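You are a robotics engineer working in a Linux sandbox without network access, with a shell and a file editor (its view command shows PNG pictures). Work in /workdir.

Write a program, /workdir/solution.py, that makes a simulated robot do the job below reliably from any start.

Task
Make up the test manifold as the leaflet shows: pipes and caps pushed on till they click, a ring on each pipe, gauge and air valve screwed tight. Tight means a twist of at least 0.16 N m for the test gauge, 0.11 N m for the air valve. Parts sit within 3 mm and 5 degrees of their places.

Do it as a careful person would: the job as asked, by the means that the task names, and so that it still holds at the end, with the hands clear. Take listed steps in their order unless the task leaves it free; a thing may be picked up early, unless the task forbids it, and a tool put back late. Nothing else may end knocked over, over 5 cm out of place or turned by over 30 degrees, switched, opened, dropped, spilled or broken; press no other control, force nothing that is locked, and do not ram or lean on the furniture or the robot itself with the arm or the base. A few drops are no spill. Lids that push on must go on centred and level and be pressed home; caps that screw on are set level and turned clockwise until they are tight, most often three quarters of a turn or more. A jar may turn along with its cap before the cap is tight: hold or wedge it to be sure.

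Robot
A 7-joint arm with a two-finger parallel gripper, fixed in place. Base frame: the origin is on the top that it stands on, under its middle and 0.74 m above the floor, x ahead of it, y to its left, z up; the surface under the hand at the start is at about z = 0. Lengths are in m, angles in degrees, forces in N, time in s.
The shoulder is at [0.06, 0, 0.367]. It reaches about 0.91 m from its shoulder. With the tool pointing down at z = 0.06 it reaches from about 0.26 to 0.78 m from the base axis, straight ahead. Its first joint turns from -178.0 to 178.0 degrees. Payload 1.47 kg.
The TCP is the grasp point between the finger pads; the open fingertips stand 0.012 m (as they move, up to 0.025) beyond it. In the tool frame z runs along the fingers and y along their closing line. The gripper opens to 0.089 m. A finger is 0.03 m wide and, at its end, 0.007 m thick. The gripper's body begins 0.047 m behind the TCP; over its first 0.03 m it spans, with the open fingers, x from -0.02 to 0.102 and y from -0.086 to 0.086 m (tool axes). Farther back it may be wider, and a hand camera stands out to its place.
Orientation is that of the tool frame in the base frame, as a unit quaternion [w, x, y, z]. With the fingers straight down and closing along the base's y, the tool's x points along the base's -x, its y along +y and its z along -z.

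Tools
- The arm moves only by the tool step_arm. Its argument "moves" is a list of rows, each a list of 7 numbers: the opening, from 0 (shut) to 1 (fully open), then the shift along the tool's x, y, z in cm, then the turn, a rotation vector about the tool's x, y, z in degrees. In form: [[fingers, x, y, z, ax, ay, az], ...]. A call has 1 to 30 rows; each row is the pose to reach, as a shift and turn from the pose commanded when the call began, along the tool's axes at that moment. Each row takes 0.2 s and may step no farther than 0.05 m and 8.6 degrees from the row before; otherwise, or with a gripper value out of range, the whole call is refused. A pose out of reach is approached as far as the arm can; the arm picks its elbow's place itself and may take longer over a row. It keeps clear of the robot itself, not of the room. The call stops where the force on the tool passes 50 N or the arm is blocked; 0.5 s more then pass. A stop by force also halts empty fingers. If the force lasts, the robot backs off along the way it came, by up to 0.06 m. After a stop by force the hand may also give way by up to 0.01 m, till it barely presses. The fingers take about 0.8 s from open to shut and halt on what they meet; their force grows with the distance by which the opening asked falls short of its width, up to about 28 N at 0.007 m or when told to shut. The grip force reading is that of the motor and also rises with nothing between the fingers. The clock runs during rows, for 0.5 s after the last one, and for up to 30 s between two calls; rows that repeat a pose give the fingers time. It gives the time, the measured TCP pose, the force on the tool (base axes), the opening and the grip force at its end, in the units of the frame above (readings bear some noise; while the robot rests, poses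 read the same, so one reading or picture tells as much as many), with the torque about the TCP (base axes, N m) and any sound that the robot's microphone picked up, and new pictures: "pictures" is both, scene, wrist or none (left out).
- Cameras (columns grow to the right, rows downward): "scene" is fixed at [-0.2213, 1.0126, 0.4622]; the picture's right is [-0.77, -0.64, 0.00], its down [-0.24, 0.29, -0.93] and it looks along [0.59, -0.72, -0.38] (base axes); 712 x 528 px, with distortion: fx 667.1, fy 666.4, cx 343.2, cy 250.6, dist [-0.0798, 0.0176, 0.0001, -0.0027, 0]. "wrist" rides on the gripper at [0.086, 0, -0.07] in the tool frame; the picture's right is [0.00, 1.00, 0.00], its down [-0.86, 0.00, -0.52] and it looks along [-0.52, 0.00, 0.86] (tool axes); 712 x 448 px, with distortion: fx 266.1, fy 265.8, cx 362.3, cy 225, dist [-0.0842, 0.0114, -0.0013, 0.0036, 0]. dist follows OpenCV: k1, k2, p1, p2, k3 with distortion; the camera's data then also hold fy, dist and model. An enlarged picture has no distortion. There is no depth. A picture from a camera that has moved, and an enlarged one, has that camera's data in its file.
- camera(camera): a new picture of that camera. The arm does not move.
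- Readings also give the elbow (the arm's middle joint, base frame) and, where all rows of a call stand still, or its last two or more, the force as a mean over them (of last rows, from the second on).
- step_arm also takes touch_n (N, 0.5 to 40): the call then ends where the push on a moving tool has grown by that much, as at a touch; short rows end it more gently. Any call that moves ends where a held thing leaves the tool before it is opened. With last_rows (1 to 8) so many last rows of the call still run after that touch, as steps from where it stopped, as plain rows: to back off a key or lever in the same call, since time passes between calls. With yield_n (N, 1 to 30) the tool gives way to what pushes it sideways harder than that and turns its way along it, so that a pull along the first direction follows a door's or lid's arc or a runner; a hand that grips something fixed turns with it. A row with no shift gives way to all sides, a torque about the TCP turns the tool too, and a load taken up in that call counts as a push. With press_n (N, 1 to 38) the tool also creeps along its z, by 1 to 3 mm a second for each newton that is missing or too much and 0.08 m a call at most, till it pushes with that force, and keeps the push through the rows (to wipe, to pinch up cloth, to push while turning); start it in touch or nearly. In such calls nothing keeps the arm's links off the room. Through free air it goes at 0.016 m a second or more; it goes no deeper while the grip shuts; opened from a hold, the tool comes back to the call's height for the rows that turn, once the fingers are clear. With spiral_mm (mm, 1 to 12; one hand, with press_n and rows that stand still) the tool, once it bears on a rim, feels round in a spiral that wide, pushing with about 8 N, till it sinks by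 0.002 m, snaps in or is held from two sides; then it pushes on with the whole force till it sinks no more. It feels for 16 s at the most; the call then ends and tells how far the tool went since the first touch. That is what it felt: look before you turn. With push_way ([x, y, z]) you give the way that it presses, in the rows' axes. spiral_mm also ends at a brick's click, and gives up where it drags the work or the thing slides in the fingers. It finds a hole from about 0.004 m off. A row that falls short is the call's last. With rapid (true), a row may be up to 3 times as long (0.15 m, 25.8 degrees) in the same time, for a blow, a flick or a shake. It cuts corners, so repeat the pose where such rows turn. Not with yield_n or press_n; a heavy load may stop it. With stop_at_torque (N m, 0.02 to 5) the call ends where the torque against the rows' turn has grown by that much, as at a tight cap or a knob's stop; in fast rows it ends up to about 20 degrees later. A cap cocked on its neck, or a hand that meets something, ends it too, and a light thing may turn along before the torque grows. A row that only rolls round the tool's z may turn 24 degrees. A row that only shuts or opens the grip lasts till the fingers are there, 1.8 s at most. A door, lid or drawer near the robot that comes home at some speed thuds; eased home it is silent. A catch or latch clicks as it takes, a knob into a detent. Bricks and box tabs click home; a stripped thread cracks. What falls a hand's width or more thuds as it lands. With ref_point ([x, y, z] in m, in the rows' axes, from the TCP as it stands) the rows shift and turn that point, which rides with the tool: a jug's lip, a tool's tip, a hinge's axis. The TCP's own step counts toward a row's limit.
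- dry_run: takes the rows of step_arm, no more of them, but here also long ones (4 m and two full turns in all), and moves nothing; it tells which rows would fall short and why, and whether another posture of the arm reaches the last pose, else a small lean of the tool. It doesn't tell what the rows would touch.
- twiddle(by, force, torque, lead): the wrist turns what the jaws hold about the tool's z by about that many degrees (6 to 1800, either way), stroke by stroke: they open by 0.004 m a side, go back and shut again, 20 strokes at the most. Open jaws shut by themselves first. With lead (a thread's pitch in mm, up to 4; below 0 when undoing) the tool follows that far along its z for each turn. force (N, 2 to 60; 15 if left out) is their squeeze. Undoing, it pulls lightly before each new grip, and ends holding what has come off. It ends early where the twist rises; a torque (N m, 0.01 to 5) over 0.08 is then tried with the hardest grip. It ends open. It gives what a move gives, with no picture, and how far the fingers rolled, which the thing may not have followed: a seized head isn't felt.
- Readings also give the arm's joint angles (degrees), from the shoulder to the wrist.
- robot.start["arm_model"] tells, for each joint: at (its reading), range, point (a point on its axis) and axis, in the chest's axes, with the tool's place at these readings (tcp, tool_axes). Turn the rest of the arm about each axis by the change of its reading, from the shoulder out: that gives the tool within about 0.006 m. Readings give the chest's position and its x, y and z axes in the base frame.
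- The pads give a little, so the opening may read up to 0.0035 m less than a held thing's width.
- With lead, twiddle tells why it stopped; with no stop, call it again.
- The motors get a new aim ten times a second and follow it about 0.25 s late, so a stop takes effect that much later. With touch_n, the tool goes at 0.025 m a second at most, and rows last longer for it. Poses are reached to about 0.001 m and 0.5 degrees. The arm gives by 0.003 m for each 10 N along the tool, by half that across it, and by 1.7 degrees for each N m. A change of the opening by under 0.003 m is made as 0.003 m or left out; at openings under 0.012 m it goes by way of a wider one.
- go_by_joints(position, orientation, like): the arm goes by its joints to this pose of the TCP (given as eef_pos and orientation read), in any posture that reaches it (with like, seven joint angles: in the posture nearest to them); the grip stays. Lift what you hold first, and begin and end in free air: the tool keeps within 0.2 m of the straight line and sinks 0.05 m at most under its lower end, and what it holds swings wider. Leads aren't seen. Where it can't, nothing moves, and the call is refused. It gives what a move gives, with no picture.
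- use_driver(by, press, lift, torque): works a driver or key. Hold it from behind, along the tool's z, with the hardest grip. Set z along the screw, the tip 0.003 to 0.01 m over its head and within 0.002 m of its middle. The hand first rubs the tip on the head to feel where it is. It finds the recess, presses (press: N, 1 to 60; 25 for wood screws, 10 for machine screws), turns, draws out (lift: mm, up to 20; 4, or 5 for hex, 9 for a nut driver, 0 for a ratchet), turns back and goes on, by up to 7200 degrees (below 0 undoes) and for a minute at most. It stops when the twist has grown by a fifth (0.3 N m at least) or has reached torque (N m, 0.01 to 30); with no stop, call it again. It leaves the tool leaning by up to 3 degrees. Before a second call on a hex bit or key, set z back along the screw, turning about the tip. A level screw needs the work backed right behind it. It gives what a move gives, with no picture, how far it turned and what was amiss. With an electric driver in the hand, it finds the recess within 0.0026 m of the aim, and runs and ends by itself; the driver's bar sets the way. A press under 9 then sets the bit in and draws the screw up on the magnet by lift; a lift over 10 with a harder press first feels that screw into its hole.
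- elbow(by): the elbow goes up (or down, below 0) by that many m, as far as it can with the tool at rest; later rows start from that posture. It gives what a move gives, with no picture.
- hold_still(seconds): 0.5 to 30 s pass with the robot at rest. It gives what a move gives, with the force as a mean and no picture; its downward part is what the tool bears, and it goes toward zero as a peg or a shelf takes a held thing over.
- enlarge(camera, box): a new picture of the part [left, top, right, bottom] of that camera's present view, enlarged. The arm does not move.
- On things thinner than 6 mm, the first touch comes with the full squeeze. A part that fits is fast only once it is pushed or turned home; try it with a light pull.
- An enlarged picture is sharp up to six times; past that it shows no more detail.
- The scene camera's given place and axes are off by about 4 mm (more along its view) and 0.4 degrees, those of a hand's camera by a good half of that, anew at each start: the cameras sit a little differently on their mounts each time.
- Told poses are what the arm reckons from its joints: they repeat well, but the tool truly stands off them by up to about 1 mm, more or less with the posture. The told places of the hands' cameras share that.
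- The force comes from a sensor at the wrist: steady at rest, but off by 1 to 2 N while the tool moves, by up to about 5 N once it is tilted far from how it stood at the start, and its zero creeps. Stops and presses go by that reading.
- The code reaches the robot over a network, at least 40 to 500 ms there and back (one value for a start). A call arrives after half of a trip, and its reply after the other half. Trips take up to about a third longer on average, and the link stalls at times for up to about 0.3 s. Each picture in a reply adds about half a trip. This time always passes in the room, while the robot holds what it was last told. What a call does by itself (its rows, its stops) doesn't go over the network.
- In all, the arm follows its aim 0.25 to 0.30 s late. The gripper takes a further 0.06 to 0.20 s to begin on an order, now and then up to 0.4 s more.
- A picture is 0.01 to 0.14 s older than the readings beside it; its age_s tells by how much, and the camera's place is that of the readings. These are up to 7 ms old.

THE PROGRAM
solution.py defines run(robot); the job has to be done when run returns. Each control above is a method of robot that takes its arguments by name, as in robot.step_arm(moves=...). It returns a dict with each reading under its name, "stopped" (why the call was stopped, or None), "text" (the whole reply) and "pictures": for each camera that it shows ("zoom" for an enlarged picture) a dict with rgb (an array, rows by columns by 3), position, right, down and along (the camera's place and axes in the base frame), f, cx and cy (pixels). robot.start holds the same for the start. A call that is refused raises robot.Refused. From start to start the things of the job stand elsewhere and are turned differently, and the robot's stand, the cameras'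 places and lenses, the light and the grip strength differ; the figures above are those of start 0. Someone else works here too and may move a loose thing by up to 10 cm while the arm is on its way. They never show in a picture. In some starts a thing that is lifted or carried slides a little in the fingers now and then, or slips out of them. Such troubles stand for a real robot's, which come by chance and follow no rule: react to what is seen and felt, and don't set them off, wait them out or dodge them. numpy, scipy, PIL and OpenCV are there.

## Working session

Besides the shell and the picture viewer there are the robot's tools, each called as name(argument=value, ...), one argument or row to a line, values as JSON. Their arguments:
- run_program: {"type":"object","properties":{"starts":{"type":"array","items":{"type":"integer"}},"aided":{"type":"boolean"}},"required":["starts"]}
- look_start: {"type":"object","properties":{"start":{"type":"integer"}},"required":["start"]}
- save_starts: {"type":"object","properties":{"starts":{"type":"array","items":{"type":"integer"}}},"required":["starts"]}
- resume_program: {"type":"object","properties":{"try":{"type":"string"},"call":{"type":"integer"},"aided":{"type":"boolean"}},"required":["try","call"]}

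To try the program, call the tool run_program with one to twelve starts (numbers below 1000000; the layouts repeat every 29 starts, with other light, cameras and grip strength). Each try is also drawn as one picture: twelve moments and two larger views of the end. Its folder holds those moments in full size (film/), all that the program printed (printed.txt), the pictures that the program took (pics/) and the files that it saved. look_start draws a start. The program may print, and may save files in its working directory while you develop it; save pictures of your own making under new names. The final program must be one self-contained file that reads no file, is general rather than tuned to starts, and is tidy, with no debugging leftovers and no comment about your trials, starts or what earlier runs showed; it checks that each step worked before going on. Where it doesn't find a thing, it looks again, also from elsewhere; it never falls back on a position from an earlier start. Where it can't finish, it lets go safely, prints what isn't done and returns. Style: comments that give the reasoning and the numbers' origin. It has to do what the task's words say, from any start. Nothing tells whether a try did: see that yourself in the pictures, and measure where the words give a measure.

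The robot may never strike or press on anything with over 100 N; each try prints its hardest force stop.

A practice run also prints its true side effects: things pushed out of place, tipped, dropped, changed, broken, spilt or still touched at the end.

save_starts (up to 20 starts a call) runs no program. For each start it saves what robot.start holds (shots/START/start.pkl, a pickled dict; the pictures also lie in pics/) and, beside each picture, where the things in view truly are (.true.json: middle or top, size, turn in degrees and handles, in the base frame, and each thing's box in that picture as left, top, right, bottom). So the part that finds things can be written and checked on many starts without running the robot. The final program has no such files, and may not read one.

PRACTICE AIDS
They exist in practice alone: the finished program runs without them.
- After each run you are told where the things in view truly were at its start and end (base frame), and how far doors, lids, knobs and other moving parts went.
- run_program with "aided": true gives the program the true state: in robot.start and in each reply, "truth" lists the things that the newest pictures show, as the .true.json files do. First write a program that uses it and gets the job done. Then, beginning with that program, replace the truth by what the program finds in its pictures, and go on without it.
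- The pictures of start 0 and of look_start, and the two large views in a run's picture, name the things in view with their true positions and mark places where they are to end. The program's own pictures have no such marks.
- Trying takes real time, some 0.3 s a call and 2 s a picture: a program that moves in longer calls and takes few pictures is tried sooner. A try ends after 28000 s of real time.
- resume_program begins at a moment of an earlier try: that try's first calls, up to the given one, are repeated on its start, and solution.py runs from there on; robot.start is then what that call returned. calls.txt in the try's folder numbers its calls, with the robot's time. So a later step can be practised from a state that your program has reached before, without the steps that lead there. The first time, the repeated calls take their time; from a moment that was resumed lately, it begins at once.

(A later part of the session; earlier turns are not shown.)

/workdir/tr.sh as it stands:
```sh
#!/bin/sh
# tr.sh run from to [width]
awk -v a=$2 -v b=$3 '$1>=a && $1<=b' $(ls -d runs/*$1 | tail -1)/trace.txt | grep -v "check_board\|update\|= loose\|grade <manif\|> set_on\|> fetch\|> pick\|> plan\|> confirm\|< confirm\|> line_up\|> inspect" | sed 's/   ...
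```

run_program(
  starts=[108,115,105,110,87,88,89,90,91,92,96,99],
  aided=true,
)

```text
start 108: the program ran to its end; ended at 1381 s after 716 calls; force stops 0; side effects: none; picture: runs/031_start108/film.png
truly, at the start (base frame, m): black crimp ring middle [0.09, 0.57, 0.004], turned -46.0 degrees; black crimp ring middle [0.178, 0.663, 0.004], turned 119.0 degrees; black crimp ring middle [0.193, 0.325, 0.004], turned 35.0 degrees; black crimp ring middle [0.458, 0.412, 0.004], turned -163.0 degrees; blue pipe stub middle [0.371, 0.665, 0.061], turned -98.0 degrees; blue pipe stub middle [0.424, 0.608, 0.061], turned -98.0 degrees; red pipe stub middle [0.364, 0.616, 0.061], turned -98.0 degrees; red pipe stub middle [0.43, 0.657, 0.061], turned -98.0 degrees; push-fit cap middle [0.096, 0.26, 0.014], turned 53.0 degrees; push-fit cap middle [0.376, -0.024, 0.014], turned 146.0 degrees; push-fit cap middle [0.166, 0.16, 0.014], turned 53.0 degrees; push-fit cap middle [0.229, 0.217, 0.014], turned -92.0 degrees; test gauge middle [0.358, 0.059, 0.012], turned -147.0 degrees; air valve middle [0.236, 0.096, 0.009], turned 91.0 degrees; manifold board middle [0.35, 0.37, 0.041], turned -90.0 degrees; gauge block middle [0.42, 0.09, 0.01], turned -90.0 degrees
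truly, at the end (base frame, m): black crimp ring middle [0.39, 0.254, 0.086], turned 74.0 degrees; black crimp ring middle [0.309, 0.3, 0.086], turned 150.0 degrees; black crimp ring middle [0.31, 0.39, 0.086], turned 89.0 degrees; black crimp ring middle [0.39, 0.345, 0.086], turned -21.0 degrees; blue pipe stub middle [0.31, 0.39, 0.125], turned 90.0 degrees; blue pipe stub middle [0.31, 0.3, 0.125], turned 90.0 degrees; red pipe stub middle [0.39, 0.345, 0.125], turned 90.0 degrees; red pipe stub middle [0.39, 0.255, 0.125], turned 88.0 degrees; push-fit cap middle [0.39, 0.345, 0.159], turned -37.0 degrees; push-fit cap middle [0.31, 0.39, 0.159], turned 55.0 degrees; push-fit cap middle [0.31, 0.3, 0.16], turned -38.0 degrees; push-fit cap middle [0.39, 0.255, 0.159], turned 178.0 degrees; test gauge middle [0.39, 0.435, 0.097], turned -90.0 degrees; air valve middle [0.31, 0.48, 0.083], turned 153.0 degrees; manifold board middle [0.35, 0.37, 0.041], turned -90.0 degrees; leaflet middle [0.611, 0.248, 0.133], turned -89.0 degrees
@716 The manifold is made up.
calls 716 pics 105 robot 1380s cpu 133s real 1592s

start 115: the program ran to its end; ended at 1467 s after 731 calls; force stops 0; side effects: none; picture: runs/031_start115/film.png
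truly, at the start (base frame, m): black crimp ring middle [0.486, 0.541, 0.004], turned 172.0 degrees; black crimp ring middle [0.456, 0.63, 0.004], turned 12.0 degrees; black crimp ring middle [0.159, 0.463, 0.004], turned -108.0 degrees; black crimp ring middle [0.238, 0.129, 0.004], turned -48.0 degrees; blue pipe stub middle [0.317, 0.521, 0.061], turned -64.0 degrees; blue pipe stub middle [0.393, 0.503, 0.061], turned -64.0 degrees; red pipe stub middle [0.339, 0.476, 0.061], turned -64.0 degrees; red pipe stub middle [0.371, 0.548, 0.061], turned -64.0 degrees; push-fit cap middle [0.13, 0.244, 0.014], turned 52.0 degrees; push-fit cap middle [0.473, 0.102, 0.014], turned -73.0 degrees; push-fit cap middle [0.191, -0.06, 0.014], turned -128.0 degrees; push-fit cap middle [0.237, 0.242, 0.014], turned -31.0 degrees; test gauge middle [0.201, 0.022, 0.012], turned 79.0 degrees; air valve middle [0.327, -0.052, 0.009], turned 23.0 degrees; gauge block middle [0.42, -0.06, 0.01], turned -90.0 degrees; manifold board middle [0.35, 0.22, 0.041], turned -90.0 degrees
truly, at the end (base frame, m): black crimp ring middle [0.309, 0.24, 0.086], turned 153.0 degrees; black crimp ring middle [0.31, 0.15, 0.086], turned 28.0 degrees; black crimp ring middle [0.39, 0.105, 0.086], turned -83.0 degrees; black crimp ring middle [0.39, 0.195, 0.086], turned -120.0 degrees; blue pipe stub middle [0.31, 0.24, 0.125], turned 90.0 degrees; blue pipe stub middle [0.31, 0.15, 0.125], turned 88.0 degrees; red pipe stub middle [0.39, 0.195, 0.125], turned 91.0 degrees; red pipe stub middle [0.39, 0.105, 0.125], turned 90.0 degrees; push-fit cap middle [0.39, 0.195, 0.159], turned -37.0 degrees; push-fit cap middle [0.31, 0.24, 0.159], turned -163.0 degrees; push-fit cap middle [0.39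, 0.105, 0.159], turned 142.0 degrees; push-fit cap middle [0.31, 0.15, 0.159], turned -121.0 degrees; test gauge middle [0.39, 0.285, 0.097], turned -89.0 degrees; air valve middle [0.309, 0.33, 0.083], turned 35.0 degrees; manifold board middle [0.35, 0.22, 0.041], turned -90.0 degrees; leaflet middle [0.643, 0.209, 0.133], turned -91.0 degrees
@428 ring: the ring does not go on
@728 The manifold is made up.
calls 728 pics 118 robot 1466s cpu 147s real 1622s

start 105: the program ran to its end; ended at 1623 s after 683 calls; force stops 0; side effects: none; picture: runs/031_start105/film.png
truly, at the start (base frame, m): black crimp ring middle [0.478, 0.533, 0.004], turned 101.0 degrees; black crimp ring middle [0.158, 0.232, 0.004], turned 165.0 degrees; black crimp ring middle [0.189, 0.608, 0.004], turned -107.0 degrees; black crimp ring middle [0.132, 0.371, 0.004], turned 88.0 degrees; blue pipe stub middle [0.334, 0.545, 0.061], turned -104.0 degrees; blue pipe stub middle [0.38, 0.482, 0.061], turned -104.0 degrees; red pipe stub middle [0.322, 0.497, 0.061], turned -104.0 degrees; red pipe stub middle [0.392, 0.531, 0.061], turned -104.0 degrees; push-fit cap middle [0.432, 0.258, 0.014], turned 34.0 degrees; push-fit cap middle [0.318, -0.159, 0.014], turned 129.0 degrees; push-fit cap middle [0.245, -0.061, 0.014], turned -97.0 degrees; push-fit cap middle [0.259, -0.18, 0.014], turned 127.0 degrees; test gauge middle [0.467, -0.037, 0.012], turned -32.0 degrees; air valve middle [0.392, -0.12, 0.009], turned 85.0 degrees; leaflet middle [0.579, 0.233, 0.133], turned -91.0 degrees; manifold board middle [0.3, 0.22, 0.041], turned -90.0 degrees
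truly, at the end (base frame, m): black crimp ring middle [0.261, 0.151, 0.086], turned -87.0 degrees; black crimp ring middle [0.34, 0.195, 0.086], turned 60.0 degrees; black crimp ring middle [0.26, 0.241, 0.086], turned 106.0 degrees; black crimp ring middle [0.34, 0.106, 0.086], turned 41.0 degrees; blue pipe stub middle [0.26, 0.241, 0.125], turned 90.0 degrees; blue pipe stub middle [0.26, 0.151, 0.125], turned -60.0 degrees; red pipe stub middle [0.34, 0.196, 0.125], turned 91.0 degrees; red pipe stub middle [0.34, 0.106, 0.125], turned 90.0 degrees; push-fit cap middle [0.26, 0.241, 0.159], turned 34.0 degrees; push-fit cap middle [0.26, 0.151, 0.159], turned -127.0 degrees; push-fit cap middle [0.34, 0.196, 0.159], turned 173.0 degrees; push-fit cap middle [0.34, 0.106, 0.159], turned 36.0 degrees; test gauge middle [0.341, 0.286, 0.097], turned -88.0 degrees; air valve middle [0.261, 0.331, 0.083], turned 78.0 degrees; manifold board middle [0.3, 0.221, 0.041], turned -90.0 degrees; leaflet middle [0.579, 0.233, 0.133], turned -91.0 degrees
@681 The manifold is made up.
calls 681 pics 105 robot 1621s cpu 187s real 1764s

start 110: the program ran to its end; ended at 1653 s after 833 calls; force stops 0; side effects: none; picture: runs/031_start110/film.png
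truly, at the start (base frame, m): black crimp ring middle [0.193, 0.47, 0.004], turned -151.0 degrees; black crimp ring middle [0.493, 0.558, 0.004], turned -18.0 degrees; black crimp ring middle [0.175, 0.048, 0.004], turned -89.0 degrees; black crimp ring middle [0.481, 0.178, 0.004], turned -57.0 degrees; blue pipe stub middle [0.303, 0.432, 0.061], turned -91.0 degrees; blue pipe stub middle [0.362, 0.381, 0.061], turned -91.0 degrees; red pipe stub middle [0.302, 0.382, 0.061], turned -91.0 degrees; red pipe stub middle [0.363, 0.431, 0.061], turned -91.0 degrees; push-fit cap middle [0.124, 0.25, 0.014], turned -102.0 degrees; push-fit cap middle [0.294, -0.036, 0.014], turned -53.0 degrees; push-fit cap middle [0.233, 0.168, 0.014], turned 179.0 degrees; push-fit cap middle [0.476, 0.082, 0.014], turned -156.0 degrees; test gauge middle [0.472, 0.273, 0.012], turned -37.0 degrees; air valve middle [0.368, -0.213, 0.009], turned -57.0 degrees; leaflet middle [0.644, 0.216, 0.133], turned -89.0 degrees; gauge block middle [0.42, -0.11, 0.01], turned -90.0 degrees
truly, at the end (base frame, m): black crimp ring middle [0.308, 0.189, 0.086], turned -152.0 degrees; black crimp ring middle [0.389, 0.145, 0.086], turned -26.0 degrees; black crimp ring middle [0.309, 0.1, 0.086], turned -42.0 degrees; black crimp ring middle [0.39, 0.055, 0.086], turned -46.0 degrees; blue pipe stub middle [0.308, 0.189, 0.125], turned 82.0 degrees; blue pipe stub middle [0.309, 0.099, 0.125], turned -122.0 degrees; red pipe stub middle [0.389, 0.145, 0.125], turned 92.0 degrees; red pipe stub middle [0.39, 0.055, 0.125], turned 91.0 degrees; push-fit cap middle [0.389, 0.145, 0.159], turned 167.0 degrees; push-fit cap middle [0.39, 0.055, 0.159], turned -81.0 degrees; push-fit cap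 middle [0.309, 0.099, 0.159], turned 89.0 degrees; push-fit cap middle [0.308, 0.189, 0.159], turned 115.0 degrees; test gauge middle [0.388, 0.235, 0.097], turned -89.0 degrees; air valve middle [0.308, 0.279, 0.083], turned -12.0 degrees; manifold board middle [0.349, 0.17, 0.041], turned -90.0 degrees; leaflet middle [0.644, 0.216, 0.133], turned -89.0 degrees
@66 test gauge: the part slipped out of the fingers
@440 ring: there is no clear way for the arm
@585 ring: the ring does not go on
@831 The manifold is made up.
calls 831 pics 135 robot 1652s cpu 277s real 1936s

start 87: the program ran to its end; ended at 1621 s after 740 calls; force stops 0; side effects: none; picture: runs/031_start87/film.png
truly, at the start (base frame, m): black crimp ring middle [0.517, 0.611, 0.004], turned -76.0 degrees; black crimp ring middle [0.191, 0.346, 0.004], turned -85.0 degrees; black crimp ring middle [0.36, 0.723, 0.004], turned 36.0 degrees; black crimp ring middle [0.307, 0.584, 0.004], turned -130.0 degrees; blue pipe stub middle [0.367, 0.621, 0.061], turned -89.0 degrees; blue pipe stub middle [0.427, 0.571, 0.061], turned -89.0 degrees; red pipe stub middle [0.367, 0.571, 0.061], turned -89.0 degrees; red pipe stub middle [0.427, 0.621, 0.061], turned -89.0 degrees; push-fit cap middle [0.476, 0.227, 0.014], turned -172.0 degrees; push-fit cap middle [0.308, 0.094, 0.014], turned 158.0 degrees; push-fit cap middle [0.361, -0.076, 0.014], turned 72.0 degrees; push-fit cap middle [0.221, -0.084, 0.014], turned -161.0 degrees; test gauge middle [0.328, 0.011, 0.012], turned -50.0 degrees; air valve middle [0.149, 0.079, 0.009], turned -141.0 degrees; gauge block middle [0.42, 0.04, 0.01], turned -90.0 degrees; manifold board middle [0.35, 0.32, 0.041], turned -90.0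 degrees
truly, at the end (base frame, m): black crimp ring middle [0.311, 0.34, 0.086], turned 59.0 degrees; black crimp ring middle [0.39, 0.296, 0.086], turned -78.0 degrees; black crimp ring middle [0.31, 0.251, 0.086], turned 96.0 degrees; black crimp ring middle [0.39, 0.206, 0.086], turned -89.0 degrees; blue pipe stub middle [0.31, 0.34, 0.125], turned 90.0 degrees; blue pipe stub middle [0.31, 0.25, 0.125], turned 90.0 degrees; red pipe stub middle [0.39, 0.296, 0.125], turned 90.0 degrees; red pipe stub middle [0.39, 0.206, 0.125], turned 90.0 degrees; push-fit cap middle [0.31, 0.25, 0.159], turned 93.0 degrees; push-fit cap middle [0.31, 0.34, 0.159], turned 68.0 degrees; push-fit cap middle [0.39, 0.206, 0.159], turned -18.0 degrees; push-fit cap middle [0.39, 0.296, 0.159], turned 109.0 degrees; test gauge middle [0.39, 0.386, 0.097], turned -87.0 degrees; air valve middle [0.31, 0.43, 0.083], turned 65.0 degrees; manifold board middle [0.35, 0.321, 0.041], turned -90.0 degrees; leaflet middle [0.621, 0.315, 0.133], turned -92.0 degrees
@453 ring: the part slipped out of the fingers
@738 The manifold is made up.
calls 738 pics 112 robot 1619s cpu 134s real 1715s

start 88: the program ran to its end; ended at 1720 s after 766 calls; force stops 0; side effects: none; picture: runs/031_start88/film.png
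truly, at the start (base frame, m): black crimp ring middle [0.645, -0.404, 0.004], turned -18.0 degrees; black crimp ring middle [0.452, -0.463, 0.004], turned 140.0 degrees; black crimp ring middle [0.64, -0.538, 0.004], turned -57.0 degrees; black crimp ring middle [0.455, -0.168, 0.004], turned -137.0 degrees; blue pipe stub middle [0.652, -0.267, 0.061], turned 173.0 degrees; blue pipe stub middle [0.595, -0.321, 0.061], turned 173.0 degrees; red pipe stub middle [0.602, -0.261, 0.061], turned 173.0 degrees; red pipe stub middle [0.645, -0.327, 0.061], turned 173.0 degrees; push-fit cap middle [0.401, -0.179, 0.014], turned 135.0 degrees; push-fit cap middle [0.14, -0.303, 0.014], turned 26.0 degrees; push-fit cap middle [0.01, -0.621, 0.014], turned -22.0 degrees; push-fit cap middle [-0.028, -0.216, 0.014], turned -82.0 degrees; test gauge middle [0.348, -0.478, 0.012], turned -140.0 degrees; air valve middle [0.215, -0.155, 0.009], turned -144.0 degrees; manifold board middle [0.37, -0.35, 0.041], turned 180.0 degrees; gauge block middle [0.09, -0.42, 0.01], turned 180.0 degrees
truly, at the end (base frame, m): black crimp ring middle [0.301, -0.31, 0.086], turned 56.0 degrees; black crimp ring middle [0.256, -0.39, 0.086], turned -149.0 degrees; black crimp ring middle [0.346, -0.391, 0.086], turned 74.0 degrees; black crimp ring middle [0.391, -0.311, 0.086], turned 86.0 degrees; blue pipe stub middle [0.391, -0.311, 0.125], turned 0.0 degrees; blue pipe stub middle [0.301, -0.311, 0.125], turned 0.0 degrees; red pipe stub middle [0.346, -0.391, 0.125], turned 0.0 degrees; red pipe stub middle [0.256, -0.39, 0.125], turned 0.0 degrees; push-fit cap middle [0.301, -0.311, 0.159], turned -46.0 degrees; push-fit cap middle [0.391, -0.311, 0.159], turned -154.0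 degrees; push-fit cap middle [0.256, -0.39, 0.159], turned 158.0 degrees; push-fit cap middle [0.346, -0.391, 0.159], turned 128.0 degrees; test gauge middle [0.436, -0.391, 0.097], turned -178.0 degrees; air valve middle [0.481, -0.311, 0.083], turned -11.0 degrees; manifold board middle [0.371, -0.351, 0.041], turned 180.0 degrees; leaflet middle [0.321, -0.634, 0.133], turned -180.0 degrees
@154 air valve: the fingers did not close on the air valve
@184 air valve: the part slipped out of the fingers
@765 The manifold is made up.
calls 765 pics 121 robot 1719s cpu 190s real 1857s

start 89: the program ran to its end; ended at 1511 s after 674 calls; force stops 0; side effects: none; picture: runs/031_start89/film.png
truly, at the start (base frame, m): black crimp ring middle [0.108, 0.321, 0.004], turned 137.0 degrees; black crimp ring middle [0.072, 0.498, 0.004], turned -57.0 degrees; black crimp ring middle [0.085, 0.454, 0.004], turned -150.0 degrees; black crimp ring middle [0.136, 0.516, 0.004], turned -80.0 degrees; blue pipe stub middle [0.289, 0.55, 0.061], turned -103.0 degrees; blue pipe stub middle [0.335, 0.487, 0.061], turned -103.0 degrees; red pipe stub middle [0.277, 0.501, 0.061], turned -103.0 degrees; red pipe stub middle [0.347, 0.536, 0.061], turned -103.0 degrees; push-fit cap middle [0.132, 0.262, 0.014], turned -40.0 degrees; push-fit cap middle [0.393, -0.031, 0.014], turned -89.0 degrees; push-fit cap middle [0.386, 0.266, 0.014], turned 31.0 degrees; push-fit cap middle [0.388, 0.151, 0.014], turned 68.0 degrees; test gauge middle [0.361, -0.178, 0.012], turned 168.0 degrees; air valve middle [0.197, -0.152, 0.009], turned 61.0 degrees; leaflet middle [0.527, 0.268, 0.133], turned -87.0 degrees; gauge block middle [0.32, -0.01, 0.01], turned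 -90.0 degrees
truly, at the end (base frame, m): black crimp ring middle [0.291, 0.156, 0.086], turned 79.0 degrees; black crimp ring middle [0.21, 0.29, 0.086], turned -177.0 degrees; black crimp ring middle [0.291, 0.245, 0.086], turned 75.0 degrees; black crimp ring middle [0.21, 0.2, 0.086], turned -12.0 degrees; blue pipe stub middle [0.21, 0.29, 0.125], turned 90.0 degrees; blue pipe stub middle [0.21, 0.2, 0.125], turned -75.0 degrees; red pipe stub middle [0.29, 0.245, 0.125], turned 90.0 degrees; red pipe stub middle [0.29, 0.155, 0.125], turned -165.0 degrees; push-fit cap middle [0.21, 0.2, 0.159], turned -103.0 degrees; push-fit cap middle [0.21, 0.29, 0.159], turned -179.0 degrees; push-fit cap middle [0.29, 0.245, 0.159], turned -45.0 degrees; push-fit cap middle [0.29, 0.155, 0.159], turned -21.0 degrees; test gauge middle [0.29, 0.335, 0.097], turned -90.0 degrees; air valve middle [0.211, 0.38, 0.083], turned 23.0 degrees; manifold board middle [0.25, 0.27, 0.041], turned -90.0 degrees; leaflet middle [0.527, 0.268, 0.133], turned -87.0 degrees
@674 The manifold is made up.
calls 674 pics 104 robot 1509s cpu 167s real 1707s

start 90: the program ran to its end; ended at 1390 s after 720 calls; force stops 0; side effects: none; picture: runs/031_start90/film.png
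truly, at the start (base frame, m): black crimp ring middle [0.467, 0.247, 0.004], turned -1.0 degrees; black crimp ring middle [0.593, 0.379, 0.004], turned -62.0 degrees; black crimp ring middle [0.5, -0.128, 0.004], turned -31.0 degrees; black crimp ring middle [0.682, 0.337, 0.004], turned 109.0 degrees; blue pipe stub middle [0.606, 0.246, 0.061], turned -129.0 degrees; blue pipe stub middle [0.622, 0.169, 0.061], turned -129.0 degrees; red pipe stub middle [0.575, 0.207, 0.061], turned -129.0 degrees; red pipe stub middle [0.653, 0.208, 0.061], turned -129.0 degrees; push-fit cap middle [0.35, 0.094, 0.014], turned -2.0 degrees; push-fit cap middle [0.25, 0.051, 0.014], turned -2.0 degrees; push-fit cap middle [0.16, -0.201, 0.014], turned -134.0 degrees; push-fit cap middle [0.216, -0.13, 0.014], turned 47.0 degrees; test gauge middle [0.256, -0.176, 0.012], turned 134.0 degrees; air valve middle [0.408, -0.172, 0.009], turned -39.0 degrees; manifold board middle [0.438, 0.014, 0.041], turned -135.0 degrees; leaflet middle [0.635, -0.183, 0.133], turned -135.0 degrees
truly, at the end (base frame, m): black crimp ring middle [0.388, -0.095, 0.086], turned 57.0 degrees; black crimp ring middle [0.363, -0.007, 0.086], turned 48.0 degrees; black crimp ring middle [0.451, -0.031, 0.086], turned -16.0 degrees; black crimp ring middle [0.427, 0.057, 0.086], turned -4.0 degrees; blue pipe stub middle [0.427, 0.057, 0.125], turned 60.0 degrees; blue pipe stub middle [0.363, -0.006, 0.125], turned 60.0 degrees; red pipe stub middle [0.451, -0.031, 0.125], turned 45.0 degrees; red pipe stub middle [0.387, -0.095, 0.125], turned 46.0 degrees; push-fit cap middle [0.387, -0.095, 0.159], turned -138.0 degrees; push-fit cap middle [0.451, -0.031, 0.159], turned -136.0 degrees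; push-fit cap middle [0.427, 0.057, 0.159], turned 105.0 degrees; push-fit cap middle [0.363, -0.006, 0.159], turned -43.0 degrees; test gauge middle [0.515, 0.032, 0.097], turned -137.0 degrees; air valve middle [0.49, 0.121, 0.083], turned 37.0 degrees; manifold board middle [0.441, 0.015, 0.041], turned -135.0 degrees; leaflet middle [0.635, -0.183, 0.133], turned -135.0 degrees
@717 The manifold is made up.
calls 717 pics 109 robot 1389s cpu 159s real 1560s

start 91: the program ran to its end; ended at 1449 s after 770 calls; force stops 0; side effects: none; picture: runs/031_start91/film.png
truly, at the start (base frame, m): black crimp ring middle [0.238, -0.066, 0.004], turned 93.0 degrees; black crimp ring middle [0.368, 0.278, 0.004], turned 117.0 degrees; black crimp ring middle [0.188, -0.168, 0.004], turned -142.0 degrees; black crimp ring middle [0.291, 0.285, 0.004], turned 115.0 degrees; blue pipe stub middle [0.327, 0.155, 0.061], turned -97.0 degrees; blue pipe stub middle [0.38, 0.097, 0.061], turned -97.0 degrees; red pipe stub middle [0.321, 0.105, 0.061], turned -97.0 degrees; red pipe stub middle [0.387, 0.147, 0.061], turned -97.0 degrees; push-fit cap middle [0.196, 0.03, 0.014], turned 8.0 degrees; push-fit cap middle [0.137, -0.396, 0.014], turned 97.0 degrees; push-fit cap middle [0.546, -0.419, 0.014], turned -77.0 degrees; push-fit cap middle [0.18, -0.119, 0.014], turned -54.0 degrees; test gauge middle [0.453, -0.555, 0.012], turned -28.0 degrees; air valve middle [0.34, -0.372, 0.009], turned -133.0 degrees; manifold board middle [0.35, -0.13, 0.041], turned -90.0 degrees; leaflet middle [0.616, -0.133, 0.133], turned -92.0 degrees
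truly, at the end (base frame, m): black crimp ring middle [0.39, -0.154, 0.086], turned -174.0 degrees; black crimp ring middle [0.31, -0.11, 0.086], turned 12.0 degrees; black crimp ring middle [0.39, -0.245, 0.086], turned 121.0 degrees; black crimp ring middle [0.31, -0.2, 0.086], turned 6.0 degrees; blue pipe stub middle [0.31, -0.11, 0.125], turned -164.0 degrees; blue pipe stub middle [0.31, -0.2, 0.125], turned 90.0 degrees; red pipe stub middle [0.39, -0.154, 0.125], turned -150.0 degrees; red pipe stub middle [0.39, -0.244, 0.125], turned 90.0 degrees; push-fit cap middle [0.39, -0.244, 0.159], turned -82.0 degrees; push-fit cap middle [0.39, -0.154, 0.159], turned 7.0 degrees; push-fit cap middle [0.31, -0.11, 0.159], turned -31.0 degrees; push-fit cap middle [0.31, -0.2, 0.159], turned -118.0 degrees; test gauge middle [0.389, -0.064, 0.097], turned -90.0 degrees; air valve middle [0.309, -0.02, 0.083], turned 170.0 degrees; manifold board middle [0.35, -0.13, 0.041], turned -90.0 degrees; gauge block middle [0.42, -0.41, 0.01], turned -90.0 degrees
@645 cap: the part slipped out of the fingers
@763 The manifold is made up.
calls 763 pics 116 robot 1448s cpu 144s real 1593s

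start 92: the program ran to its end; ended at 1509 s after 732 calls; force stops 0; side effects: none; picture: runs/031_start92/film.png
truly, at the start (base frame, m): black crimp ring middle [0.66, 0.249, 0.004], turned 56.0 degrees; black crimp ring middle [0.542, 0.125, 0.004], turned -143.0 degrees; black crimp ring middle [0.62, 0.212, 0.004], turned -155.0 degrees; black crimp ring middle [0.36, 0.257, 0.004], turned 94.0 degrees; blue pipe stub middle [0.683, 0.122, 0.061], turned -137.0 degrees; blue pipe stub middle [0.687, 0.044, 0.061], turned -137.0 degrees; red pipe stub middle [0.646, 0.088, 0.061], turned -137.0 degrees; red pipe stub middle [0.724, 0.078, 0.061], turned -137.0 degrees; push-fit cap middle [0.375, 0.143, 0.014], turned 81.0 degrees; push-fit cap middle [0.21, -0.122, 0.014], turned -154.0 degrees; push-fit cap middle [0.268, -0.012, 0.014], turned -133.0 degrees; push-fit cap middle [0.164, -0.082, 0.014], turned 132.0 degrees; test gauge middle [0.311, -0.385, 0.012], turned -70.0 degrees; air valve middle [0.14, -0.223, 0.009], turned 80.0 degrees; manifold board middle [0.438, -0.057, 0.041], turned -135.0 degrees; leaflet middle [0.671, -0.227, 0.133], turned -135.0 degrees
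truly, at the end (base frame, m): black crimp ring middle [0.422, -0.013, 0.086], turned 18.0 degrees; black crimp ring middle [0.385, -0.166, 0.086], turned 110.0 degrees; black crimp ring middle [0.359, -0.078, 0.086], turned -37.0 degrees; black crimp ring middle [0.448, -0.102, 0.086], turned -10.0 degrees; blue pipe stub middle [0.422, -0.014, 0.125], turned 61.0 degrees; blue pipe stub middle [0.359, -0.078, 0.125], turned 61.0 degrees; red pipe stub middle [0.448, -0.102, 0.125], turned 46.0 degrees; red pipe stub middle [0.385, -0.166, 0.125], turned 46.0 degrees; push-fit cap middle [0.422, -0.014, 0.159], turned 36.0 degrees; push-fit cap middle [0.359, -0.078, 0.159], turned 118.0 degrees; push-fit cap middle [0.448, -0.102, 0.159], turned 93.0 degrees; push-fit cap middle [0.385, -0.166, 0.159], turned -3.0 degrees; test gauge middle [0.511, -0.037, 0.097], turned -133.0 degrees; air valve middle [0.485, 0.051, 0.083], turned 81.0 degrees; manifold board middle [0.437, -0.056, 0.041], turned -134.0 degrees; leaflet middle [0.671, -0.227, 0.133], turned -135.0 degrees
@729 The manifold is made up.
calls 729 pics 105 robot 1508s cpu 161s real 1726s

start 96: the program ran to its end; ended at 1939 s after 824 calls; force stops 0; side effects: none; picture: runs/031_start96/film.png
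truly, at the start (base frame, m): black crimp ring middle [0.448, 0.151, 0.004], turned 111.0 degrees; black crimp ring middle [0.343, -0.019, 0.004], turned -97.0 degrees; black crimp ring middle [0.286, 0.192, 0.004], turned -28.0 degrees; blue pipe stub middle [0.322, 0.108, 0.061], turned -82.0 degrees; blue pipe stub middle [0.388, 0.066, 0.061], turned -82.0 degrees; red pipe stub middle [0.329, 0.058, 0.061], turned -82.0 degrees; red pipe stub middle [0.381, 0.116, 0.061], turned -82.0 degrees; push-fit cap middle [0.494, -0.314, 0.014], turned 2.0 degrees; push-fit cap middle [0.266, -0.455, 0.014], turned 169.0 degrees; push-fit cap middle [0.239, -0.188, 0.014], turned -96.0 degrees; push-fit cap middle [0.296, -0.51, 0.014], turned 35.0 degrees; test gauge middle [0.606, -0.47, 0.012], turned 132.0 degrees; air valve middle [0.53, -0.591, 0.009], turned 47.0 degrees; leaflet middle [0.635, -0.192, 0.133], turned -91.0 degrees; manifold board middle [0.35, -0.23, 0.041], turned -90.0 degrees; peg block middle [0.355, 0.087, 0.017], turned -82.0 degrees
truly, at the end (base frame, m): black crimp ring middle [0.39, -0.255, 0.086], turned 137.0 degrees; black crimp ring middle [0.31, -0.3, 0.086], turned -122.0 degrees; black crimp ring middle [0.39, -0.345, 0.086], turned 27.0 degrees; black crimp ring middle [0.31, -0.21, 0.086], turned -70.0 degrees; blue pipe stub middle [0.31, -0.21, 0.125], turned 90.0 degrees; blue pipe stub middle [0.31, -0.3, 0.125], turned 90.0 degrees; red pipe stub middle [0.39, -0.255, 0.125], turned 91.0 degrees; red pipe stub middle [0.39, -0.345, 0.125], turned 106.0 degrees; push-fit cap middle [0.39, -0.255, 0.159], turned -89.0 degrees; push-fit cap middle [0.39, -0.345, 0.159], turned -175.0 degrees; push-fit cap middle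 [0.31, -0.3, 0.159], turned -26.0 degrees; push-fit cap middle [0.31, -0.21, 0.159], turned 50.0 degrees; test gauge middle [0.39, -0.165, 0.097], turned -88.0 degrees; air valve middle [0.31, -0.12, 0.083], turned 172.0 degrees; manifold board middle [0.35, -0.23, 0.041], turned -90.0 degrees; gauge block middle [0.42, -0.51, 0.01], turned -90.0 degrees
@478 ring: the ring does not go on
@715 cap: there is no clear way for the arm
@823 The manifold is made up.
calls 823 pics 133 robot 1937s cpu 246s real 2057s

start 99: the program ran to its end; ended at 1358 s after 669 calls; force stops 0; side effects: none; picture: runs/031_start99/film.png
truly, at the start (base frame, m): black crimp ring middle [0.193, 0.213, 0.004], turned 38.0 degrees; black crimp ring middle [0.386, 0.218, 0.004], turned -150.0 degrees; black crimp ring middle [0.575, 0.239, 0.004], turned 127.0 degrees; black crimp ring middle [0.178, 0.288, 0.004], turned 22.0 degrees; blue pipe stub middle [0.165, 0.459, 0.061], turned 10.0 degrees; blue pipe stub middle [0.203, 0.527, 0.061], turned 10.0 degrees; red pipe stub middle [0.214, 0.468, 0.061], turned 10.0 degrees; red pipe stub middle [0.154, 0.518, 0.061], turned 10.0 degrees; push-fit cap middle [0.433, 0.207, 0.014], turned 15.0 degrees; push-fit cap middle [0.369, 0.127, 0.014], turned -23.0 degrees; push-fit cap middle [0.55, 0.156, 0.014], turned -177.0 degrees; push-fit cap middle [0.764, 0.318, 0.014], turned 121.0 degrees; test gauge middle [0.682, 0.225, 0.012], turned -174.0 degrees; air valve middle [0.833, 0.226, 0.009], turned -111.0 degrees; peg block middle [0.184, 0.493, 0.017], turned 10.0 degrees; manifold board middle [0.43, 0.35, 0.041], turned 0.0 degrees
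truly, at the end (base frame, m): black crimp ring middle [0.5, 0.31, 0.086], turned 87.0 degrees; black crimp ring middle [0.455, 0.391, 0.086], turned -149.0 degrees; black crimp ring middle [0.545, 0.39, 0.086], turned -90.0 degrees; black crimp ring middle [0.411, 0.311, 0.086], turned -7.0 degrees; blue pipe stub middle [0.5, 0.31, 0.125], turned 0.0 degrees; blue pipe stub middle [0.41, 0.311, 0.125], turned 0.0 degrees; red pipe stub middle [0.546, 0.39, 0.125], turned 0.0 degrees; red pipe stub middle [0.456, 0.39, 0.125], turned 0.0 degrees; push-fit cap middle [0.41, 0.311, 0.159], turned 15.0 degrees; push-fit cap middle [0.456, 0.39, 0.159], turned -24.0 degrees; push-fit cap middle [0.5, 0.31, 0.159], turned -178.0 degrees; push-fit cap middle [0.546, 0.39, 0.159], turned 120.0 degrees; test gauge middle [0.366, 0.391, 0.097], turned 0.0 degrees; air valve middle [0.32, 0.311, 0.083], turned 64.0 degrees; manifold board middle [0.43, 0.351, 0.041], turned 0.0 degrees; leaflet middle [0.538, 0.615, 0.133], turned -7.0 degrees
@669 The manifold is made up.
calls 669 pics 103 robot 1357s cpu 116s real 1524s
```

```bash
cd /workdir; grep -n "HEARD\|> complete \[cap\|> press_home" runs/031_start108/trace.txt | sed 's/  */ /g' | cut -c1-170 | tail -14; echo; ./tr.sh 031_start110 425 446 170; echo; ./tr.sh 031_start96 703 722 170
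```

```text
707: 409 809.0 > press_home <blue pipe [ 70.2 -39.8 81.9] tilt0.0 yaw0.0>
717: 418 826.8 . 5r [0. 0.2 0. ] [311. 302.4 191.2] F [-3.6 -3.9 15.2] Tz 0.02 w 0.0 HEARD snap 
971: 529 1063.7 > complete [cap (25, 40)]
1030: 556 1109.1 > press_home <cap [ 24.9 39.9 145. ] tilt0.0 yaw0.0>
1043: 568 1132.1 . 5r [0. 0.2 0. ] [390. 344.6 196.5] F [-3.7 -4.4 22.5] Tz 0.0 w 0.0 HEARD snap 
1055: 573 1138.5 > complete [cap (115, 40)]
1114: 600 1183.5 > press_home <cap [115.1 40.1 145.1] tilt0.0 yaw0.0>
1128: 613 1208.5 . 5r [0. 0.2 0. ] [389.5 254.9 196.3] F [-6.1 -3.6 27.4] Tz -0.01 w 0.0 HEARD snap 
1140: 618 1215.0 > complete [cap (-20, -40)]
1205: 649 1267.8 > press_home <cap [-20.1 -40.1 145.4] tilt0.0 yaw0.0>
1218: 661 1290.6 . 5r [0. 0.2 0. ] [309.8 390.5 196. ] F [-4. -6.2 23.8] Tz 0.01 w 0.0 HEARD snap 
1230: 666 1296.9 > complete [cap (70, -40)]
1280: 689 1337.7 . 2r [0.41 0. 0. ] [310.1 295.9 177.5] F [-0.6 -0.4 -0.3] Tz -0.04 w 36.8 HEARD snap 
1293: 695 1344.5 > press_home <cap [ 70.1 -39.9 145.3] tilt0.0 yaw0.0>

425 . 7r [0. 0.9 0. ] {'touch_n': 4} [308.6 99.2 192.3] F [-0.6 -1. 1.3] Tz 0.01 w 0.0 STOP  7: touch 
425 > push 38
426 . 5r [0. 0.2 0. ] [308.8 99.2 192.2] F [-0.9 -1. 4.9] Tz 0.01 w 0.0 
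427 . 5r [0. 0.2 0. ] [310.1 99.7 192. ] F [-1.3 -1.3 9. ] Tz 0.02 w 0.0 
428 . 5r [0. 0.2 0. ] [309.9 99.5 191.1] F [-4.4 -1.3 13.2] Tz -0.01 w 0.0 HEARD snap 
429 . 6r [ 0. -5. 0.] [308.1 99.1 236.3] F [-0.7 -0.5 0.4] Tz 0.02 w 0.0 
429 > look [307.8 99.2 133. ] 0.070 0.220 45 -158.196
430 . J[ 23 0 -1 125 0 86 0] [349.8 115.5 273.8] F [-1. -0.9 0. ] Tz -0.01 w 0.0 
431 . 2r [0. 0. 0.] [349.9 115.7 274. ] F [-0.8 -0.8 0.3] Tz 0.0 w 0.0 
432 . pic 62 [253, 52, 472, 189]
433 . pic 63 [29, 0, 502, 297]
433 grade <blue pipe [307.8 99.1 82. ] tilt0.0 yaw-89.6> 0.91
433 < inspect <blue pipe [ 70. -40. 82.] tilt0.0 yaw0.0>
433 < secure True
433 > complete [ring (25, 40)]
433 > look [174.2 47.7 4.2] 0.080 0.250 20
434 . J[ 22 18 27 119 73 1 7] [513.8 420.1 268.4] F [-0.7 -0.7 0.3] Tz 0.0 w 0.0 
435 . J[ 21 27 41 116 111 -41 9] [446.5 325.3 209.4] F [-0.9 -0.6 0.6] Tz 0.05 w 0.0 
436 . J[ 20 36 56 113 149 -84 11] [231.4 220.9 253.5] F [-1. -0.5 0.3] Tz 0.08 w 0.0 
437 . J[ 26 42 48 130 142 -63 23] [188.6 165.7 133.1] F [-1. -0.5 0.4] Tz 0.07 w 0.0 
438 . 2r [ 0. -0. -0.] [189. 166.1 133.5] F [-0.9 -0.6 0.3] Tz 0.05 w 0.0 
439 . pic 64 [228, 56, 499, 226]
439 > study <ring [174.5 47.3 -0. ] tilt0.0 yaw0.0> Picture
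439 < study <ring [174.5 47.3 -0. ] tilt0.0 yaw0.0>
439 < plan ((4.916 P[175. 47.8 31.5]z[-0.35 -0.35 -0.87]x45 G20 [353.6 353.6 866. ]) None)
440 . 2r [ 0.36 0. -0. ] [188.9 166.1 133.5] F [-0.9 -0.6 0.3] Tz 0.06 w 31.9 
440 ! pick there is no clear way for the arm
440 ! fetch there is no clear way for the arm
440 PRINT ring: there is no clear way for the arm
440 > regroup [ring (25, 40)]
440 > clear_hand ring
441 . 9r [ 0.36 -7.25 -0. ] [188.8 165.9 220. ] F [-0.5 -0.5 0.1] Tz 0.04 w 31.9 
441 > find_board
441 > sees_board [347.4 169.3 -0. ] 0.250 0.450
441 > look [347.4 169.3 -0. ] 0.250 0.450
442 . J[ 12 23 62 124 157 -80 6] [198.8 179.9 280.4] F [-0.8 -0.7 0.3] Tz 0.07 w 31.9 
443 . J[ 13 -5 39 132 78 -5 4] [474.3 374.8 382.7] F [-0.8 -1.1 0.3] Tz 0.05 w 31.9 
444 . J[ 30 -32 0 140 1 69 0] [344.3 166.6 368. ] F [-0.9 -0.7 0.2] Tz 0.02 w 31.9 
445 . 2r [ 0.36 -0. -0. ] [344.6 167.2 368.2] F [-0.7 -0.9 0.2] Tz 0.01 w 31.9 
446 . pic 65 [154, 0, 576, 265]
446 < sees_board True
446 > look_round [188.9 166.1 133.5] ring
446 > circle_round [188.9 166.1 0. ] 0.130 0.310 22
446 > look [188.9 166.1 0. ] 0.130 0.310 22 -89.557

703 . J[-28 -12 -2 121 -15 88 -41] [ 324.5 -229.6 379.6] F [ 0.2 -0.3 0.4] Tz -0.02 w 36.7 
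704 . J[-45 32 43 130 35 79 -60] [351. 169.9 210.2] F [-0.7 -0.9 0.3] Tz -0.15 w 36.7 
705 . J[-64 25 31 128 40 25 -55] [ 514.5 -232.5 141.9] F [ 0.3 -0.3 0.1] Tz 0.05 w 36.7 
706 . J[-84 18 19 126 40 -29 -46] [ 208. -619.5 333.5] F [0.7 0.3 0.4] Tz -0.11 w 36.7 
707 . J[-76 -13 33 149 45 -39 -54] [ 326.3 -438.2 476.3] F [0.4 0.7 0.3] Tz -0.12 w 36.7 
708 . J[-113 48 85 148 111 -53 -169] [ 245. -195.9 127.9] F [ 0.3 -0.5 0.4] Tz 0.0 w 36.7 
709 . J[-106 37 74 150 113 -39 -169] [ 237.3 -187.9 97.2] F [ 0.4 -0.4 0.4] Tz 0.0 w 36.7 
710 . 2r [ 0.41 -0. -0.06] [ 237.3 -188. 97.1] F [ 0.4 -0.4 0.5] Tz 0.0 w 36.7 
711 . pic 113 [303, 177, 421, 251]
711 grade <cap [ 237.6 -188.6 0. ] tilt0.0 yaw0.0> 0.85
712 . 2r [ 0.41 -0. -0. ] [ 237.3 -187.9 97.1] F [ 0.4 -0.2 0.3] Tz 0.0 w 36.7 
713 . 5r [ 0.41 7. -0. ] {'touch_n': 5} [ 236.7 -188.6 27.2] F [ 0.4 -0.3 0.4] Tz 0.0 w 36.7 
714 . 2r [ 0.19 0. -0. ] [ 236.6 -188.4 27.2] F [ 0.4 -0.4 0.6] Tz 0.0 w 24.4 
715 . 7r [ 0.19 -7. -0. ] [ 237.5 -188.9 97.4] F [ 0.5 -0.3 0. ] Tz 0.01 w 24.4 
715 < pick None
715 < fetch None
715 > insert [cap (-20, -40)]
715 ! insert there is no clear way for the arm
715 ! set_on there is no clear way for the arm
715 PRINT cap: there is no clear way for the arm
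715 > regroup [cap (-20, -40)]
715 > clear_hand cap
716 . 10r [ 0.19 -10. 0. ] [ 237.9 -188.9 197.2] F [ 0.1 -0.1 -0.2] Tz 0.0 w 24.4 
716 > put_down cap (0.023 P[ 128. -450.4 27.2]z[ 0. 0. -1.]x15 G24 [ 0. 0. 1000.])
717 . J[-117 70 109 141 117 -85 -169] [ 253.4 -206. 247. ] F [ 0.1 -0.1 -0.1] Tz 0.0 w 24.4 
718 . J[-118 53 101 130 54 -31 -140] [ 530.3 -368.7 396.5] F [-0.2 0.1 -0.3] Tz -0.01 w 24.4 
719 . J[-115 47 97 118 -6 18 -122] [ 611.8 -272.9 476.7] F [-0.4 -0.1 -0.2] Tz 0.02 w 24.4 
720 . J[ -98 23 47 120 -1 37 -111] [ 414.9 -390.5 210. ] F [ 0.2 -0.3 0.1] Tz 0.02 w 24.4 
721 . J[-85 -1 3 123 0 58 -97] [ 127.6 -450.4 297.4] F [ 0.1 0. -0.3] Tz 0.01 w 24.4 
722 . J[-83 22 1 132 -1 26 -96] [ 128.6 -450.6 97.1] F [ 0.2 -0.3 0.1] Tz 0.02 w 24.4 
```

```bash
cd /workdir; ./tr.sh 031_start108 682 716 150
```

```text
682 . 2r [ 0.19 -0.03 0.06] [309.5 296.7 223.2] F [-0.2 0.2 -0.9] Tz -0.02 w 24.8 
682 < line_up P[309.8 296.5 197.8]z[ 0. 0.5 -0.87]x-90
682 > slip_over [cap (70, -40)] P[309.8 296.5 197.8]z[ 0. 0.5 -0.87]x-90 4
682 > sink [cap (70, -40)] P[309.8 296.5 197.8]z[ 0. 0.5 -0.87]x-90
683 . 30r [ 0.19 4.11 -0. ] {'touch_n': 4} [310. 296.6 197. ] F [ 0. -0.4 -0.5] Tz -0.01 w 24.8 STOP  18: touch 
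683 < sink 0.001
684 . 2r [ 0.19 -0. 0. ] {'press_n': 8, 'spiral_mm': 4} [309.7 295.7 177.6] F [-0.8 -1.1 3.8] Tz -0.04 w 24.8 STOP  2: it sank and bears again, or is 
684 > sink [cap (70, -40)] P[309.8 296.5 197.8]z[ 0. 0.5 -0.87]x-90
685 . 4r [0.19 0.33 0. ] {'touch_n': 4} [310. 295.9 177.6] F [-0.6 -0.6 0.3] Tz -0.04 w 24.8 STOP  3: touch 
685 < sink 0.020
685 < slip_over True
685 < insert P[310. 295.9 197.8]z[ 0.01 0.51 -0.86]x-90
685 > push 7
686 . 5r [0.19 0.17 0. ] [310.1 296. 177.5] F [-2.2 -2. 5. ] Tz -0.04 w 24.8 
687 . 5r [0.19 0.16 0. ] [310.1 295.9 177.4] F [-2.4 -2.2 9.1] Tz -0.03 w 24.8 
688 . 2r [ 0.19 -0.3 -0.16] [310.1 295.9 177.6] F [-0.6 -0.5 0.3] Tz -0.03 w 24.8 
689 . 2r [0.41 0. 0. ] [310.1 295.9 177.5] F [-0.6 -0.4 -0.3] Tz -0.04 w 36.8 HEARD snap 
690 . 4r [ 0.41 -2.15 0. ] [309.8 295.7 202. ] F [-0.6 0. -0.2] Tz -0.04 w 36.8 
691 . 5r [ 0.41 -3.61 -0. ] [309.8 295.5 243.8] F [-0.4 -0.1 -0.5] Tz -0.03 w 36.8 
691 > secure [cap (70, -40)]
691 > look [309.9 300.7 169. ] 0.070 0.220 45 -129.741
692 . J[ 50 22 1 91 0 100 0] [339. 336.1 310.7] F [-0.9 0. -0.3] Tz 0.06 w 36.8 
693 . 2r [ 0.41 -0.01 0. ] [338.9 336.2 310.4] F [-0.9 -0.1 -0.1] Tz 0.05 w 36.8 
694 . pic 101 [253, 51, 470, 188]
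695 . pic 102 [69, 0, 483, 260]
695 grade <cap [309.9 300.7 145.3] tilt0.0 yaw-90.5> 0.91
695 < inspect <cap [ 70.1 -39.9 145.3] tilt0.0 yaw0.0>
695 > press_home <cap [ 70.1 -39.9 145.3] tilt0.0 yaw0.0>
696 . 2r [0. 0. 0.] [338.9 336.2 310.4] F [-0.8 -0. -0.2] Tz 0.05 w 0.0 
697 . J[ 47 -7 3 141 1 46 -130] [310.1 300.6 236.7] F [-0.3 0. 0. ] Tz -0.01 w 0.0 
698 . 2r [ 0. -0. -0.] [309.9 300.7 236.7] F [-0.3 0. -0.1] Tz 0.0 w 0.0 
699 . 5r [0. 3.4 0. ] {'touch_n': 4} [309.8 300.4 202.8] F [-0.4 0.2 -0.1] Tz 0.0 w 0.0 
700 . 7r [0. 0.9 0. ] {'touch_n': 4} [310.1 300.7 197.8] F [-0.4 -0.7 0.7] Tz 0.0 w 0.0 STOP  6: touch 
700 > push 38
701 . 5r [0. 0.2 0. ] [310.1 300.7 197.8] F [-1.6 -2.1 4.7] Tz -0.01 w 0.0 
702 . 5r [0. 0.2 0. ] [310.1 300.7 197.8] F [-1.4 -2.4 8.1] Tz -0.01 w 0.0 
703 . 5r [0. 0.2 0. ] [310.1 300.7 197.7] F [-2.9 -4.2 12.7] Tz -0.02 w 0.0 
704 . 5r [0. 0.2 0. ] [310.1 300.7 197.7] F [-4.1 -3. 15.9] Tz -0.03 w 0.0 
705 . 5r [0. 0.2 0. ] [310.2 300.7 197.7] F [-5.5 -4.7 20.5] Tz -0.03 w 0.0 
706 . 5r [0. 0.2 0. ] [310.2 300.7 197.7] F [-5.3 -5. 23.9] Tz -0.01 w 0.0 
707 . 5r [0. 0.2 0. ] [310.2 300.7 197.7] F [-5.1 -5.3 27.2] Tz 0.01 w 0.0 
708 . 5r [0. 0.2 0. ] [310.1 300.6 197.7] F [-3.4 -4.5 29.5] Tz 0.04 w 0.0 
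709 . 5r [0. 0.2 0. ] [310.2 300.6 197.7] F [-4.8 -6.2 34.1] Tz 0.04 w 0.0 
710 . 5r [0. 0.2 0. ] [310.2 300.6 197.6] F [-6. -5.4 37.5] Tz 0.02 w 0.0 
711 . 5r [0. 0.2 0. ] [310.1 300.5 197.6] F [-4.3 -4.4 39.9] Tz 0.02 w 0.0 
712 . 6r [ 0. -5. 0.] [304.2 293.7 225.7] F [-0.7 -0.1 -0.1] Tz 0.0 w 0.0 
712 > look [309.8 300.7 169. ] 0.070 0.220 45 -129.729
713 . J[ 50 22 1 91 0 100 0] [338.5 335.9 310.7] F [-0.9 0.1 -0.4] Tz 0.05 w 0.0 
714 . 2r [ 0. -0.01 0. ] [338.4 335.9 310.6] F [-0.8 0.1 -0.5] Tz 0.05 w 0.0 
715 . pic 103 [253, 51, 471, 188]
716 . pic 104 [75, 0, 483, 256]
716 grade <cap [310.2 300.9 145.4] tilt0.0 yaw-90.5> 0.91
716 < inspect <cap [ 70.1 -39.8 145.4] tilt0.0 yaw0.0>
716 < secure True
716 PRINT The manifold is made up.
```

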